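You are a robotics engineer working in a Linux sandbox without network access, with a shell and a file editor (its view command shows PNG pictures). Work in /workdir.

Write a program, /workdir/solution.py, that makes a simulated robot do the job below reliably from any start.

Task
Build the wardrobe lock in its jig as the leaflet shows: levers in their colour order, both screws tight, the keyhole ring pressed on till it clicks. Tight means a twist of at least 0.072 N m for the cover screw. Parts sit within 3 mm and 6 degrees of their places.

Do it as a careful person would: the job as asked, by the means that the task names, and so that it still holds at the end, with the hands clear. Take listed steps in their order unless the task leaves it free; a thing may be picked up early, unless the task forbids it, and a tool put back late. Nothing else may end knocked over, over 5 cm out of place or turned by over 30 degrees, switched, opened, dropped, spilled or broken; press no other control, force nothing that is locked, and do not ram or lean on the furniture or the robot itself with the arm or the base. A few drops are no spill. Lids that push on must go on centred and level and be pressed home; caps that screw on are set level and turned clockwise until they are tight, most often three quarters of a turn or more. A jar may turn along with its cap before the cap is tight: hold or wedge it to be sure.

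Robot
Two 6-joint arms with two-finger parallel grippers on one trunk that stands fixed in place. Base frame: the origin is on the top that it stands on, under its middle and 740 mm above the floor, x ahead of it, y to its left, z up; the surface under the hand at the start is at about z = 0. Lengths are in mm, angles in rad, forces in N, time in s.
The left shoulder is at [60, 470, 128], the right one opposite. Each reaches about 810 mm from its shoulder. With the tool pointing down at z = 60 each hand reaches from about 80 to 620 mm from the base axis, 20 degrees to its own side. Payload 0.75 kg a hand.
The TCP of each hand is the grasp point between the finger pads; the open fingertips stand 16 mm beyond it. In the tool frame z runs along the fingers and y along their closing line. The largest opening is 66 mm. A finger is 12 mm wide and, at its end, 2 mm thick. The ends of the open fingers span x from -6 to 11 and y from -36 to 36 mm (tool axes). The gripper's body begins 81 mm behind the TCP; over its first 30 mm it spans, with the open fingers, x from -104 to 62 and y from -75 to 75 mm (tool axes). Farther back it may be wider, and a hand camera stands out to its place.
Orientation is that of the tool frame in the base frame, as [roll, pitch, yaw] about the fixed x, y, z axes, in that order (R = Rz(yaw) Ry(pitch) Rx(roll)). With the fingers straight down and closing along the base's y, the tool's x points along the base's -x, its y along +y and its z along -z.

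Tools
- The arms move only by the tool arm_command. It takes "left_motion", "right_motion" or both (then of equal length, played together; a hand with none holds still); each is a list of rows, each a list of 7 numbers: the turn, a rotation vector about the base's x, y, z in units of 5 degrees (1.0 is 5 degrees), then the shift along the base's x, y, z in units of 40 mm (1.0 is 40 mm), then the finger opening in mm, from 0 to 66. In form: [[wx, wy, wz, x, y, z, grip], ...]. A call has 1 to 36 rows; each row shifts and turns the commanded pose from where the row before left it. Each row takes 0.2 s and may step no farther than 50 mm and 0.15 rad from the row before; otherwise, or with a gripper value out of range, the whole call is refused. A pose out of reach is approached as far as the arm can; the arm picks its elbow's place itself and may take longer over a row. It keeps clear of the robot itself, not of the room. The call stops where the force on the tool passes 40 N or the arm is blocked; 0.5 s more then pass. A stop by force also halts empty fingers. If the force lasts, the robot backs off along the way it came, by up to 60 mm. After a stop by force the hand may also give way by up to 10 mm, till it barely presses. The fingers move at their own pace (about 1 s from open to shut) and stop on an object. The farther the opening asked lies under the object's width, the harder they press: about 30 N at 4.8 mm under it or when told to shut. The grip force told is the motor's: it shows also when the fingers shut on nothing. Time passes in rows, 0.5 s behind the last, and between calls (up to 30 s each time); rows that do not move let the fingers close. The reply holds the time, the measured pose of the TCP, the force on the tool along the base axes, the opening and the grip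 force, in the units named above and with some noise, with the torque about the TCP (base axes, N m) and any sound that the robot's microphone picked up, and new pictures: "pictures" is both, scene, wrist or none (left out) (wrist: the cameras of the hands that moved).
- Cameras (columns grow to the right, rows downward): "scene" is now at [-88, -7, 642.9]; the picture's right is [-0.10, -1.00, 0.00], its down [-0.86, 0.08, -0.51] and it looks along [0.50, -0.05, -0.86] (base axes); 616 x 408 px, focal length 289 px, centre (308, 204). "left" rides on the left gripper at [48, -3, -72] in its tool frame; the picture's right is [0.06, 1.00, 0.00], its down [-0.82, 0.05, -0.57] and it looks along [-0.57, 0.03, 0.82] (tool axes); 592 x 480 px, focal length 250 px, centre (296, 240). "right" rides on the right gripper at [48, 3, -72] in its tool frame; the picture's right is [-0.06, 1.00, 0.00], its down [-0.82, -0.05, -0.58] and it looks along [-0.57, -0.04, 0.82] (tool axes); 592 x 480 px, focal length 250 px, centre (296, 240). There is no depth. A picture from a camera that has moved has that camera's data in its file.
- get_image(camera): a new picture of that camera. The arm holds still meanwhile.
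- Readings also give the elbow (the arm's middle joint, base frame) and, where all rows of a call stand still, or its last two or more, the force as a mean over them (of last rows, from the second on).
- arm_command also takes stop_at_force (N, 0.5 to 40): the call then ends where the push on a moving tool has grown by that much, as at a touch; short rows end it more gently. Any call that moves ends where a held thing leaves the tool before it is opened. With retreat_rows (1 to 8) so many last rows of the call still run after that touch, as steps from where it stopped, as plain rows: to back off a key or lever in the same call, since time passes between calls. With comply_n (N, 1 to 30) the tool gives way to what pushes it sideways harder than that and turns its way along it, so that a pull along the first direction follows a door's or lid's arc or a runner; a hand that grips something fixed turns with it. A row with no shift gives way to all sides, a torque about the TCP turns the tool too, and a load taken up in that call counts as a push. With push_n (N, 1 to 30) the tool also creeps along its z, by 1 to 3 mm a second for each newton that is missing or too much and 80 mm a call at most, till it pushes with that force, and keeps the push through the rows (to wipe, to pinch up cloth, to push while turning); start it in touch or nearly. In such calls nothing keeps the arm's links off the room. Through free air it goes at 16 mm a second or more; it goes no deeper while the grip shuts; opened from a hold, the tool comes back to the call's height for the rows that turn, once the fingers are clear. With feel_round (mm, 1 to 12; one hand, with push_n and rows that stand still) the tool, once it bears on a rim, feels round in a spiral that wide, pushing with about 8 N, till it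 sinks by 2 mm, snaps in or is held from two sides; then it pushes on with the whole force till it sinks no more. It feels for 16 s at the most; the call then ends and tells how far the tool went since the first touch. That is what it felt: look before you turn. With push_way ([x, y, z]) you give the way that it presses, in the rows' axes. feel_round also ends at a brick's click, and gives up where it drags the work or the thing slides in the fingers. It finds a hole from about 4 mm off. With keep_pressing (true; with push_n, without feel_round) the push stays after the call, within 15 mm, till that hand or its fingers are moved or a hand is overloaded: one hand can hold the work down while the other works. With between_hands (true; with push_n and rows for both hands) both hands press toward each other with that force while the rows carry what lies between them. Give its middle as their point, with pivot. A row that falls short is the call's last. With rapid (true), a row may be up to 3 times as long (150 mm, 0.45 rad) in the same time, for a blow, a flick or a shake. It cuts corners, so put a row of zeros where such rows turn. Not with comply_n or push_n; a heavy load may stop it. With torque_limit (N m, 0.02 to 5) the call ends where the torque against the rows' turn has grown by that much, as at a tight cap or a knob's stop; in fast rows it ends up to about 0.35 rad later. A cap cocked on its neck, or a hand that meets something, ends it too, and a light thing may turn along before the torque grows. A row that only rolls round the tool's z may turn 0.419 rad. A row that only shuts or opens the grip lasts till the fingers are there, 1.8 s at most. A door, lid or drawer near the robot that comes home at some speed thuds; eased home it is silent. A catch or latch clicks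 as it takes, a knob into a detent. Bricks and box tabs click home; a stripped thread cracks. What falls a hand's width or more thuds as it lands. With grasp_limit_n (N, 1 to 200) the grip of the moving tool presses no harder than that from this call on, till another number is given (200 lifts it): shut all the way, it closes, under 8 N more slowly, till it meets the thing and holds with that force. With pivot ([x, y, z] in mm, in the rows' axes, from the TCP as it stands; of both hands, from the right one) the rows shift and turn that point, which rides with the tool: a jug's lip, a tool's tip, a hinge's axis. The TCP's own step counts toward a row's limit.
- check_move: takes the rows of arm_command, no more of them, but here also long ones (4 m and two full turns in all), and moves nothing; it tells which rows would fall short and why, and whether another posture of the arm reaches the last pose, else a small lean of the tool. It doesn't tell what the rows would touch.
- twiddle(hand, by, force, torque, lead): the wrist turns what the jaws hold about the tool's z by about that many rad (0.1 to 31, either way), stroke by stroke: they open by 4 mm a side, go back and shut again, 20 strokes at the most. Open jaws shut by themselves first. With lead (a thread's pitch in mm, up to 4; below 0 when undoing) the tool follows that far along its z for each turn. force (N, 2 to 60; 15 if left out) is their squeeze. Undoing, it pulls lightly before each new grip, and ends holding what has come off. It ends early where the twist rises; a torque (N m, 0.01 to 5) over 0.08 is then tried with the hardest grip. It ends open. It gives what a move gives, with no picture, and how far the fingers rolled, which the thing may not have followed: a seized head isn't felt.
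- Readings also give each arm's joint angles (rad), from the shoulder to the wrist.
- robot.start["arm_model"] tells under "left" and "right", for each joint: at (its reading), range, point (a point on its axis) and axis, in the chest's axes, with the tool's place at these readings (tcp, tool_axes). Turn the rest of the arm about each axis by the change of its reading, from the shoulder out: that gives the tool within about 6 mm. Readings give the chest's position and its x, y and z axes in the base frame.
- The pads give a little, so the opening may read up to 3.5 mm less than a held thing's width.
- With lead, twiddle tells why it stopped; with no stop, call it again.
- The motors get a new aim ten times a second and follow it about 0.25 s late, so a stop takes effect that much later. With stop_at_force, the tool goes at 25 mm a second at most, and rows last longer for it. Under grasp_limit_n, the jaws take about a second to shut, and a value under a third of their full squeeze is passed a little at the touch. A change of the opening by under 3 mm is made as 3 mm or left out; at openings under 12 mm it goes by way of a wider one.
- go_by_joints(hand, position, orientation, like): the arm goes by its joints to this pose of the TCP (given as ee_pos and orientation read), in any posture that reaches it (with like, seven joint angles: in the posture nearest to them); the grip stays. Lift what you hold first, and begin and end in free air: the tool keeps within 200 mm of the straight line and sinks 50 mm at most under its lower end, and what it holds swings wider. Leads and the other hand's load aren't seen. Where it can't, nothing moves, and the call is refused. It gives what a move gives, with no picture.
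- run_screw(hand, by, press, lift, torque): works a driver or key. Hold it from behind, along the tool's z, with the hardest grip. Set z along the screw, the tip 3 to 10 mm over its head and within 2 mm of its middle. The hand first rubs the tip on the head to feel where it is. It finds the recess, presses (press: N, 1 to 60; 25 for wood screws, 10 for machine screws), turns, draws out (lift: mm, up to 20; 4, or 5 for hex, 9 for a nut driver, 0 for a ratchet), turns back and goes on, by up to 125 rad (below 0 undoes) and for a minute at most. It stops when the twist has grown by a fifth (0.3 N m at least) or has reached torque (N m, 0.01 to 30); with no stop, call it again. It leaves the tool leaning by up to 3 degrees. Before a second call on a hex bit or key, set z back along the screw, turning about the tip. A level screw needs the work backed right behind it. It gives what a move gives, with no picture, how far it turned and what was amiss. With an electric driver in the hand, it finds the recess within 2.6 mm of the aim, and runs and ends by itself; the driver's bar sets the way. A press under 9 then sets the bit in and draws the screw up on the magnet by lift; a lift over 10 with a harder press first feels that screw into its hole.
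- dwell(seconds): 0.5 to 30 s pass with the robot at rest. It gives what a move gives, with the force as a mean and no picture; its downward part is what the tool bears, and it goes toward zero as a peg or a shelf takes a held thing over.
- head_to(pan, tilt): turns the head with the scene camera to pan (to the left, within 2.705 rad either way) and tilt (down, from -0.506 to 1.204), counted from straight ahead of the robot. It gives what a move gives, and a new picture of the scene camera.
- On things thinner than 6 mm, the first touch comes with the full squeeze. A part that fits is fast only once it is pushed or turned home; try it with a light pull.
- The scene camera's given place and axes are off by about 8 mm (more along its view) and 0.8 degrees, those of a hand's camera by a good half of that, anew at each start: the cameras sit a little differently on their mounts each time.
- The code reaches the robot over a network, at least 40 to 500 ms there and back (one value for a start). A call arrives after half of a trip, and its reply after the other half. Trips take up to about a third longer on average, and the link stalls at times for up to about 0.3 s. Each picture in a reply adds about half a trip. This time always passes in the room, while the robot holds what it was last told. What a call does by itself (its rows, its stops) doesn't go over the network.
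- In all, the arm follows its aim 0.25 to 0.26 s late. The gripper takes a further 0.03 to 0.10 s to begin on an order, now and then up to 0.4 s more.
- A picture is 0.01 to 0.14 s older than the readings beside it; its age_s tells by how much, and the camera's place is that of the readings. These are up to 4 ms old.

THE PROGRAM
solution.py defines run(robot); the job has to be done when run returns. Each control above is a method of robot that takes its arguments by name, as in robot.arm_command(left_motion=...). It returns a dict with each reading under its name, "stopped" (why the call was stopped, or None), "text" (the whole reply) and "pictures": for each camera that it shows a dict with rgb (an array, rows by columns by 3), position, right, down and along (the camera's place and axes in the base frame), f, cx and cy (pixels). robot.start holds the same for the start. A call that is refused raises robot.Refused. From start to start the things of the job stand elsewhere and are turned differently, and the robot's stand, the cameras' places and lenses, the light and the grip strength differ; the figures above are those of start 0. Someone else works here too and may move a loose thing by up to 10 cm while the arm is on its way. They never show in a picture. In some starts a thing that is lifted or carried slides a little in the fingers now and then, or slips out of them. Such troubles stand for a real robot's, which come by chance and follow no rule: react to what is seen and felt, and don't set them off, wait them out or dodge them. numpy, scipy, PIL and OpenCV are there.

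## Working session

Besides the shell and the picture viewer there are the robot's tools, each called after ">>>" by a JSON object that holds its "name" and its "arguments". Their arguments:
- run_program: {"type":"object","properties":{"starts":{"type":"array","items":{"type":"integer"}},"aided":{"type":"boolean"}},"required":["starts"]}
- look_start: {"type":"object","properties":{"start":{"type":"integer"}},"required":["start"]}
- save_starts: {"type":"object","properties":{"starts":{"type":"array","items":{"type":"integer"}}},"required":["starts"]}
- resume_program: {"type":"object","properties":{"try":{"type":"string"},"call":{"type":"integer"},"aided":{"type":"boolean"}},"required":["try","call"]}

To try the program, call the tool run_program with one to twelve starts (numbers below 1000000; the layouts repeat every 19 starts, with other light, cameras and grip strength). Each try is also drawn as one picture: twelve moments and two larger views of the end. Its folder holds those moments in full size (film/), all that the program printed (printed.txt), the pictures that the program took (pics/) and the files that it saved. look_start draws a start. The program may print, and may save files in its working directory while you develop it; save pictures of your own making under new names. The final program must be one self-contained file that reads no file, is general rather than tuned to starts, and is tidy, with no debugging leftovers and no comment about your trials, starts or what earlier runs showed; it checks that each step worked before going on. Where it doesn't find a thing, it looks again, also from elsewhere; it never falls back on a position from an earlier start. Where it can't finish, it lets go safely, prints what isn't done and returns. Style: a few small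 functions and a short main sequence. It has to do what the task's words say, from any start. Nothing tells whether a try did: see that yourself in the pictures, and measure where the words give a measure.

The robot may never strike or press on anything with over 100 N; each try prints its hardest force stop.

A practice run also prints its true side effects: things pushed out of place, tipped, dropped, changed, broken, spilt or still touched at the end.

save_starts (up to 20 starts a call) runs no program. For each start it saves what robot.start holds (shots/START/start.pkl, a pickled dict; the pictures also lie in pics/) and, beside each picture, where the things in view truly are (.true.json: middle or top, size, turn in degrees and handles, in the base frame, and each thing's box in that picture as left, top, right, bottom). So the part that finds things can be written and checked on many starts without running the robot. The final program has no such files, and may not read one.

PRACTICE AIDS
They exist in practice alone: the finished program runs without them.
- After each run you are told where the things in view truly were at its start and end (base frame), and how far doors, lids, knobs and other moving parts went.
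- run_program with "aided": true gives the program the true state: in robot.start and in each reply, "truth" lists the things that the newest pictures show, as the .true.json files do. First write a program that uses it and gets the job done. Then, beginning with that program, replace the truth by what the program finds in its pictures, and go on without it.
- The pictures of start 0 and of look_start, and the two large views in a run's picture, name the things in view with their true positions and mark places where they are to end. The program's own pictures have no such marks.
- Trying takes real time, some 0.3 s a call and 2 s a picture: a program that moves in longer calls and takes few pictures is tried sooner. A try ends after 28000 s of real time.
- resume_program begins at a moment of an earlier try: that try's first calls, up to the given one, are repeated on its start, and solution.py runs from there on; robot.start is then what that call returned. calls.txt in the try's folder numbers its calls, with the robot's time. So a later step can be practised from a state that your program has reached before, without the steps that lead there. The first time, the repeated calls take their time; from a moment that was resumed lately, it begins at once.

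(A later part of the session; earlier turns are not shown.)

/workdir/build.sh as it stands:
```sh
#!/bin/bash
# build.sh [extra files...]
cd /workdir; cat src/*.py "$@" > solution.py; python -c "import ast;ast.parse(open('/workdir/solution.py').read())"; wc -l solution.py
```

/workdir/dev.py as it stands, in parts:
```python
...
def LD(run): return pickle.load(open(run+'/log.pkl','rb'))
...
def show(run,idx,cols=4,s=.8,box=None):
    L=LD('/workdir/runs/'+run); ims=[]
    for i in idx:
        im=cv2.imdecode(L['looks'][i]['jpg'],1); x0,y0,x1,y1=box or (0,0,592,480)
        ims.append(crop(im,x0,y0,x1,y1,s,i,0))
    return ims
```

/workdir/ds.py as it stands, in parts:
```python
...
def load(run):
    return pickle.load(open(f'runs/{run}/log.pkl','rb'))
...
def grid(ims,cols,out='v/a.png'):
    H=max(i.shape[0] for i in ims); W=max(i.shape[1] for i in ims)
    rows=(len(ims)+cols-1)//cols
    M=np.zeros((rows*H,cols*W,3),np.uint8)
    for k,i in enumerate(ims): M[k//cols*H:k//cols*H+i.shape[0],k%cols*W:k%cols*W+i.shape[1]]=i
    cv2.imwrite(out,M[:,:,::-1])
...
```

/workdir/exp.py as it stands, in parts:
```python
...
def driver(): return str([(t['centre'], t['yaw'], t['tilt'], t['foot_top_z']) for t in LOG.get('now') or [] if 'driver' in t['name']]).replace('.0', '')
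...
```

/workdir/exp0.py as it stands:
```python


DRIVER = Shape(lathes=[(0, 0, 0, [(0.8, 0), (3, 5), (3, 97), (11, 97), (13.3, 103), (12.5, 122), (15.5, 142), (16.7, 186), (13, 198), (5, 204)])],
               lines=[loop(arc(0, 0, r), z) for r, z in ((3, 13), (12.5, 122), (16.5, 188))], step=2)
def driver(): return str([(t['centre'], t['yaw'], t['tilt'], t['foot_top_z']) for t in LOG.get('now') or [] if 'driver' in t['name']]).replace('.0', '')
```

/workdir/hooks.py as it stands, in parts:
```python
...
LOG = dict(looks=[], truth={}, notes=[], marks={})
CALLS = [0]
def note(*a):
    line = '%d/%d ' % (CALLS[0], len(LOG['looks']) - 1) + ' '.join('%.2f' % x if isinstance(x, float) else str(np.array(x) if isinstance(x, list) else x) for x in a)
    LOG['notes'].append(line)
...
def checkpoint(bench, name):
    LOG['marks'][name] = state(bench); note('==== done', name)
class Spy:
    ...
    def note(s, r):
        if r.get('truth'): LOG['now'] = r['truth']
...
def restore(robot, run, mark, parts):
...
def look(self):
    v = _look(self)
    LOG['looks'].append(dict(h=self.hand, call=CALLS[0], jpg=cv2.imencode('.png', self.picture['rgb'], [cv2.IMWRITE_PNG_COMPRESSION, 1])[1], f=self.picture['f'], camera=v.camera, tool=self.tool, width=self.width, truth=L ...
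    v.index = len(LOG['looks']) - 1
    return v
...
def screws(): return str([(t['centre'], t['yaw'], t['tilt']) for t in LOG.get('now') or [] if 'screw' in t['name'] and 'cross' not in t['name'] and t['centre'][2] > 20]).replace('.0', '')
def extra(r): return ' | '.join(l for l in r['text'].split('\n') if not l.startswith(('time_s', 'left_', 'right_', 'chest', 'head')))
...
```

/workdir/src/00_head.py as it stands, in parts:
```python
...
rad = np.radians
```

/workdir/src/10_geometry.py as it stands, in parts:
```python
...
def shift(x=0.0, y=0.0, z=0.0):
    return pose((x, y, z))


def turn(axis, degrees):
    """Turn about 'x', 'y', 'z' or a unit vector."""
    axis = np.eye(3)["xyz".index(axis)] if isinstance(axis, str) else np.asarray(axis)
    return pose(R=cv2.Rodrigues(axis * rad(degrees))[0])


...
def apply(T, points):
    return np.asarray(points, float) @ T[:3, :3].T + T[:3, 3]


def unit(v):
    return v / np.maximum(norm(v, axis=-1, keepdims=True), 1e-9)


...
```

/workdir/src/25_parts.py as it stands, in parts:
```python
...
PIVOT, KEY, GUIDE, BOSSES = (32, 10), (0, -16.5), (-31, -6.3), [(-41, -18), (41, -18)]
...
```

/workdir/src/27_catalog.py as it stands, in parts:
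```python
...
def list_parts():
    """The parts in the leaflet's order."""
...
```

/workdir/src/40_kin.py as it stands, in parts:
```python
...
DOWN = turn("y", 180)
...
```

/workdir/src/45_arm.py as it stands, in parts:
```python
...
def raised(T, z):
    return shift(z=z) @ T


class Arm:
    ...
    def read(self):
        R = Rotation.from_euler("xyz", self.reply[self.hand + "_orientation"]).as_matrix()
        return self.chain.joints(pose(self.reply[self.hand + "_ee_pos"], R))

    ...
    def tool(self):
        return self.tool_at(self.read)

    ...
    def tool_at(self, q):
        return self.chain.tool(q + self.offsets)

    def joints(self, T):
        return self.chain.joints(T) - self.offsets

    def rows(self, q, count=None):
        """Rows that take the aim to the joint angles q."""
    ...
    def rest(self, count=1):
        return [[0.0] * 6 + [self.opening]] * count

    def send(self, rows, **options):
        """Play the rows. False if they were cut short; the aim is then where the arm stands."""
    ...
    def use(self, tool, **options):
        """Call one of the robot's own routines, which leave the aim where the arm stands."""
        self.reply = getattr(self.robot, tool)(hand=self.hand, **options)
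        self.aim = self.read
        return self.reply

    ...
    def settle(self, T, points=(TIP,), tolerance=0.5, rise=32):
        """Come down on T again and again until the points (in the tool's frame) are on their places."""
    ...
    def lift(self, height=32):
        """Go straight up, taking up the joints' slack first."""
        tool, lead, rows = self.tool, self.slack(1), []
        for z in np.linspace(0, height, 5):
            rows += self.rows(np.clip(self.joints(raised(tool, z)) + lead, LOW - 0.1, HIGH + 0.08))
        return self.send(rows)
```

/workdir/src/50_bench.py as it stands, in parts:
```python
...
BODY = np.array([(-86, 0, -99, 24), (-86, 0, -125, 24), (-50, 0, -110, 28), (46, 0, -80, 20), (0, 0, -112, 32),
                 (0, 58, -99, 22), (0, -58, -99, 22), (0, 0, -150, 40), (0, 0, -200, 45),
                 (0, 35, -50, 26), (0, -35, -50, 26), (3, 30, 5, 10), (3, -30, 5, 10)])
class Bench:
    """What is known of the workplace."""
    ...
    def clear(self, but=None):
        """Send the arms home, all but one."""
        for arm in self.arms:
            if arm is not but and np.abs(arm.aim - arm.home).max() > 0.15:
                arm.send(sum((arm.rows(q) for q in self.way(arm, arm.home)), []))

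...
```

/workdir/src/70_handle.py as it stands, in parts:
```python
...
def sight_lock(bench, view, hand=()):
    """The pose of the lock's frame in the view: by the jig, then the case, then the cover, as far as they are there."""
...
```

```bash
cd /workdir && R=$(ls runs | tail -1); cut -c1-300 runs/$R/notes.txt; python - <<E
from dev import *
L=LD('runs/$R'); n=len(L['looks'])
grid(show('$R',range(n-9,n),s=.75),3)
E
```

```text
671/10 held 0.64 254 [-175.6    4.4   41.7] [-2.9  0.4  3.1] [([455, -285, 199], 5, 10, [166, 232])]
671/10 [ 0.7  0.   1.8 -0.6  1.8 -0.9] [ 325.6 -288.2   47.8]
673/11 [ 331.5 -382.8  196.2] [([326, -338, 128], 94, 53, [36, 220])]
674/11   settle 1 [ 0.1  0.5 -0.1]
675/12 [ 330.1 -382.3  153.4] [([325, -336, 86], 93, 51, [-4, 176])]
677/13 54 45 31.20 [-0.9 -3.8 -2.5] [([324, -325, 84], 93, 49, [-4, 172])]
679/14 62 40 31.20 [ 1.8 -8.8 -5.5] [([326, -316, 90], 95, 55, [-4, 184])]
681/15 70 30 31.30 [ 1.7 -8.1 -3.3] [([326, -303, 96], 96, 64, [-3, 196])]
683/16 78 20 31.40 [ 2.6 -6.6 -2. ] [([326, -287, 101], 100, 73, [-2, 204])]
685/17 86 10 31.30 [ 0.4 -2.7 -3.4] [([324, -271, 102], 109, 83, [-1, 206])]
687/18 90 4 31.20 [ 2.1 -0.  -4.5] [([325, -262, 102], 149, 88, [-1, 205])]
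689/19 91.50 0 31.10 [ 0.9  0.5 -5.1] [([325, -259, 102], -176, 90, [-1, 205])]
691/20 held 0.46 97 [-24.    3.1 184.7] [-3.7  0.2  8.9] [([324, -261, 140], -173, 90, [37, 243])]
691/20 ==== done hang
```

```bash
cd /workdir && python - <<E
from dev import *
L=LD('runs/035_start4'); n=len(L['looks'])
grid(show('035_start4',[n-7,n-4,n-2,n-1],s=2,box=(170,20,430,330)),4)
print(L['looks'][-1]['tool'])
E
```

```text
[[   0.01   -1.     -0.02  330.74]
 [  -1.     -0.     -0.02 -268.17]
 [   0.02    0.02   -1.    219.75]
 [   0.      0.      0.      1.  ]]
```

View /workdir/v/a.png

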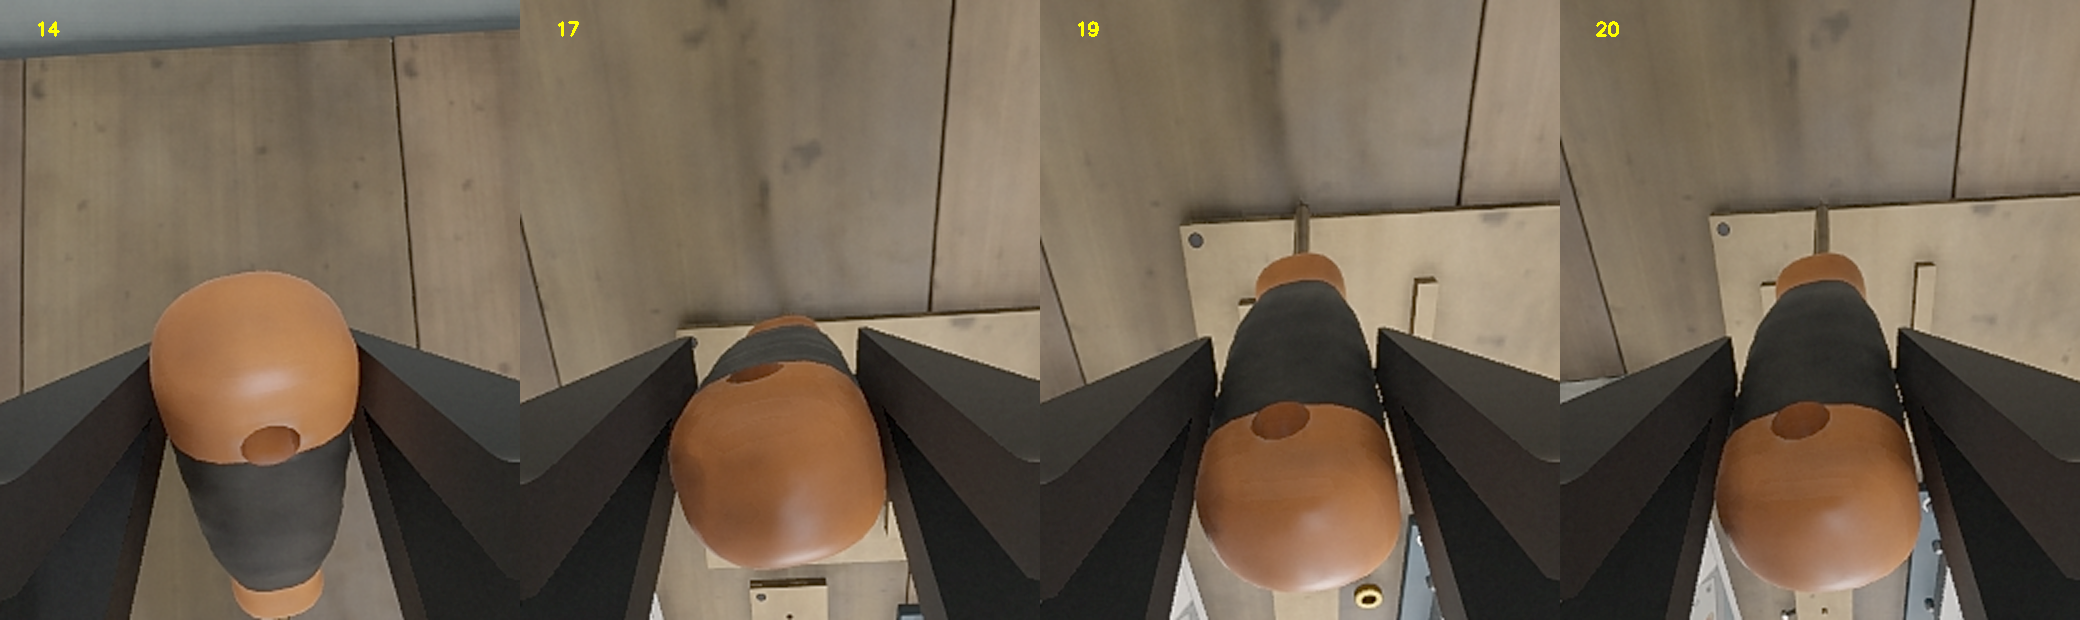

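```bash
cd /workdir && cat exp0.py > exp.py; cat >> exp.py <<'E'
def yaw():
    y = {t['name']: t['yaw'] for t in LOG['now'] if t['centre'][2] > 20}
    return '%d' % (y.get('cover screw', 0) - y.get('lock case', -90) - 90)
def run(robot):
    parts = list_parts()
    bench = restore(robot, '035_start4', 'hang', parts); LOG['bench'] = bench; CALLS[0] = 691
    arm = bench.arms[0]
    arm.send(arm.rest(8), grasp_limit_n=200); view = arm.look(); note(arm.width, arm.reply['right_grasp_force'], driver())
    ray = arm.mount[:3, :3] @ np.r_[(np.array([301, 121.5]) - view.centre) / view.f, 1]
    tip = arm.mount[:3, 3] + ray * (183 - arm.mount[2, 3]) / ray[2]; note('tip', tip)
    head = apply(bench.jig, (*BOSSES[0], 27.3))
    def at(z, lean=5.0, roll=0.6):
        out = unit((head - arm.chain.shoulder) * (1, 1, 0))
        T = turn(np.cross(out, (0, 0, 1)), lean) @ DOWN
        T[:3, 3] = head + (0, 0, z) - T[:3, :3] @ tip
        for _ in range(3):
            q = arm.joints(T); q[5] = roll; T = arm.tool_at(q); T[:3, 3] = head + (0, 0, z) - T[:3, :3] @ tip
        return T
    note(arm.joints(at(0)), arm.joints(at(20)), arm.chain.crank, at(0)[:3, 2])
    arm.lift(30); arm.send(arm.rows(arm.joints(at(25, 8)), 15))
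    arm.settle(at(7), [tip], 0.6, rise=14)
    for k in range(2):
        view = arm.look(); jig, lock = sight_lock(bench, view); head = apply(lock, (*BOSSES[0], 27.3)); note('head', head, apply(arm.tool, tip), driver(), screws())
        arm.settle(at(6), [tip], 0.5, rise=14)
    arm.look(); note(apply(arm.tool, tip) - head, driver())
    checkpoint(bench, 'over'); LOG['tip'], LOG['head'] = tip, head
E
./build.sh exp.py hooks.py
```

```text
1354 solution.py
```

>>> {"name": "resume_program", "arguments": {"try": "035_start4", "call": 691, "aided": true}}

```text
start 4: the program ran to its end; ended at 1846 s after 27 calls; force stops 0; side effects: lock driver is still touched; picture: runs/036_start4/film.png
truly, at the start (base frame, mm): lock case middle [90.0, -142.0, 21.0], turned 14.0 degrees; lock bolt middle [227.0, -188.0, 21.0], turned -83.0 degrees; guide sleeve middle [73.0, 222.0, 9.0], turned 141.0 degrees; key barrel middle [276.0, -42.0, 14.0], turned 150.0 degrees; red lock lever middle [301.0, 308.0, 23.0], turned -90.0 degrees; white lock lever middle [182.0, 208.0, 23.0], turned -90.0 degrees; blue lock lever middle [240.0, 308.0, 23.0], turned -90.0 degrees; purple lock lever middle [301.0, 223.0, 23.0], turned -92.0 degrees; green lock lever middle [182.0, 302.0, 23.0], turned -86.0 degrees; black lock lever middle [241.0, 208.0, 23.0], turned -90.0 degrees; lock cover middle [338.0, -190.0, 23.0], turned -90.0 degrees; cover screw middle [360.0, 75.0, 4.0], turned -166.0 degrees; cover screw middle [282.0, 120.0, 4.0], turned -22.0 degrees; keyhole ring middle [280.0, 11.0, 4.0], turned -79.0 degrees; lock leaflet middle [503.0, 42.0, 133.0], turned -86.0 degrees; cross screwdriver middle [336.0, -294.0, 15.0], turned 3.0 degrees
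truly, at the end (base frame, mm): lock case middle [204.0, 20.0, 27.0], turned -90.0 degrees; lock bolt middle [214.0, 33.0, 24.0], turned -90.0 degrees; key barrel middle [187.0, 20.0, 29.0], turned 103.0 degrees; lock cover middle [203.0, 19.0, 34.0], turned -90.0 degrees; cover screw middle [185.0, 61.0, 32.0], turned -133.0 degrees; keyhole ring middle [280.0, 11.0, 4.0], turned -79.0 degrees; cross screwdriver middle [190.0, 55.0, 145.0], turned 85.0 degrees; new spring middle [193.0, 560.0, 20.0], turned -90.0 degrees; lock leaflet middle [503.0, 42.0, 133.0], turned -86.0 degrees; handle leaflet middle [532.0, 740.0, 133.0], turned -90.0 degrees
cpu 1 looks 14 calls 718
```

```bash
cd /workdir && R=$(ls runs | tail -1); cut -c1-300 runs/$R/notes.txt; python - <<E
from dev import *
L=LD('runs/$R'); n=len(L['looks'])
grid(show('$R',range(n-4,n),s=3,box=(220,50,380,200)),4)
E
```

```text
693/10 30.80 32.40 [([323, -260, 141], -179, 90, [39, 244])]
693/10 tip [ -0.3   4.9 183. ]
693/10 [1.3 0.6 0.7 0.  1.8 0.6] [1.3 0.7 0.5 0.  1.9 0.6] 0.20 [ 0.   0.1 -1. ]
705/10   settle 10 [-0.2 -0.4 -2.9]
706/11 head [186.7  60.9  37. ] [187.3  61.2  43.1] [([191, 55, 146], 87, 86, [42, 250])] [([185, 61, 32], -133, 0)]
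710/11   settle 4 [ 0.6  0.2 -1.9]
711/12 head [186.7  60.9  36.9] [187.3  61.1  41. ] [([191, 55, 144], 85, 86, [40, 248])] [([185, 61, 32], -133, 0)]
717/12   settle 6 [-0.3 -0.5 -1.3]
718/13 [-0.3 -0.5  4.7] [([190, 55, 145], 85, 86, [41, 249])]
718/13 ==== done over
```

View /workdir/v/a.png

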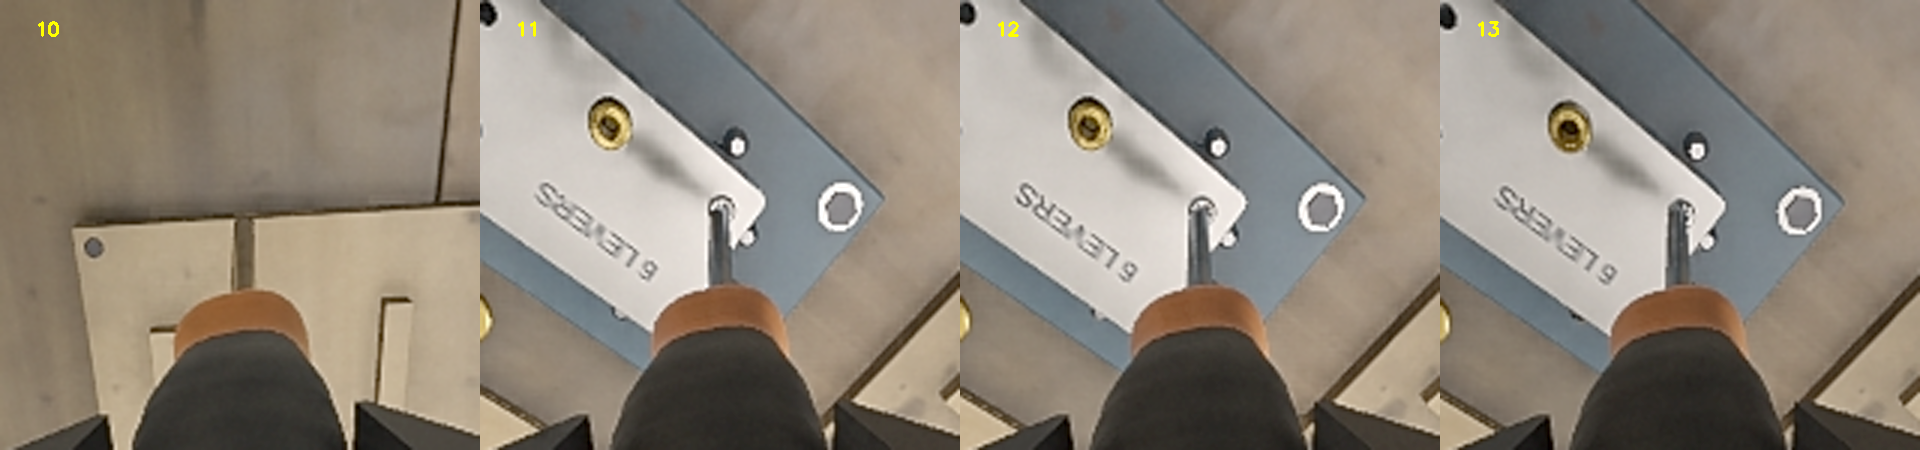

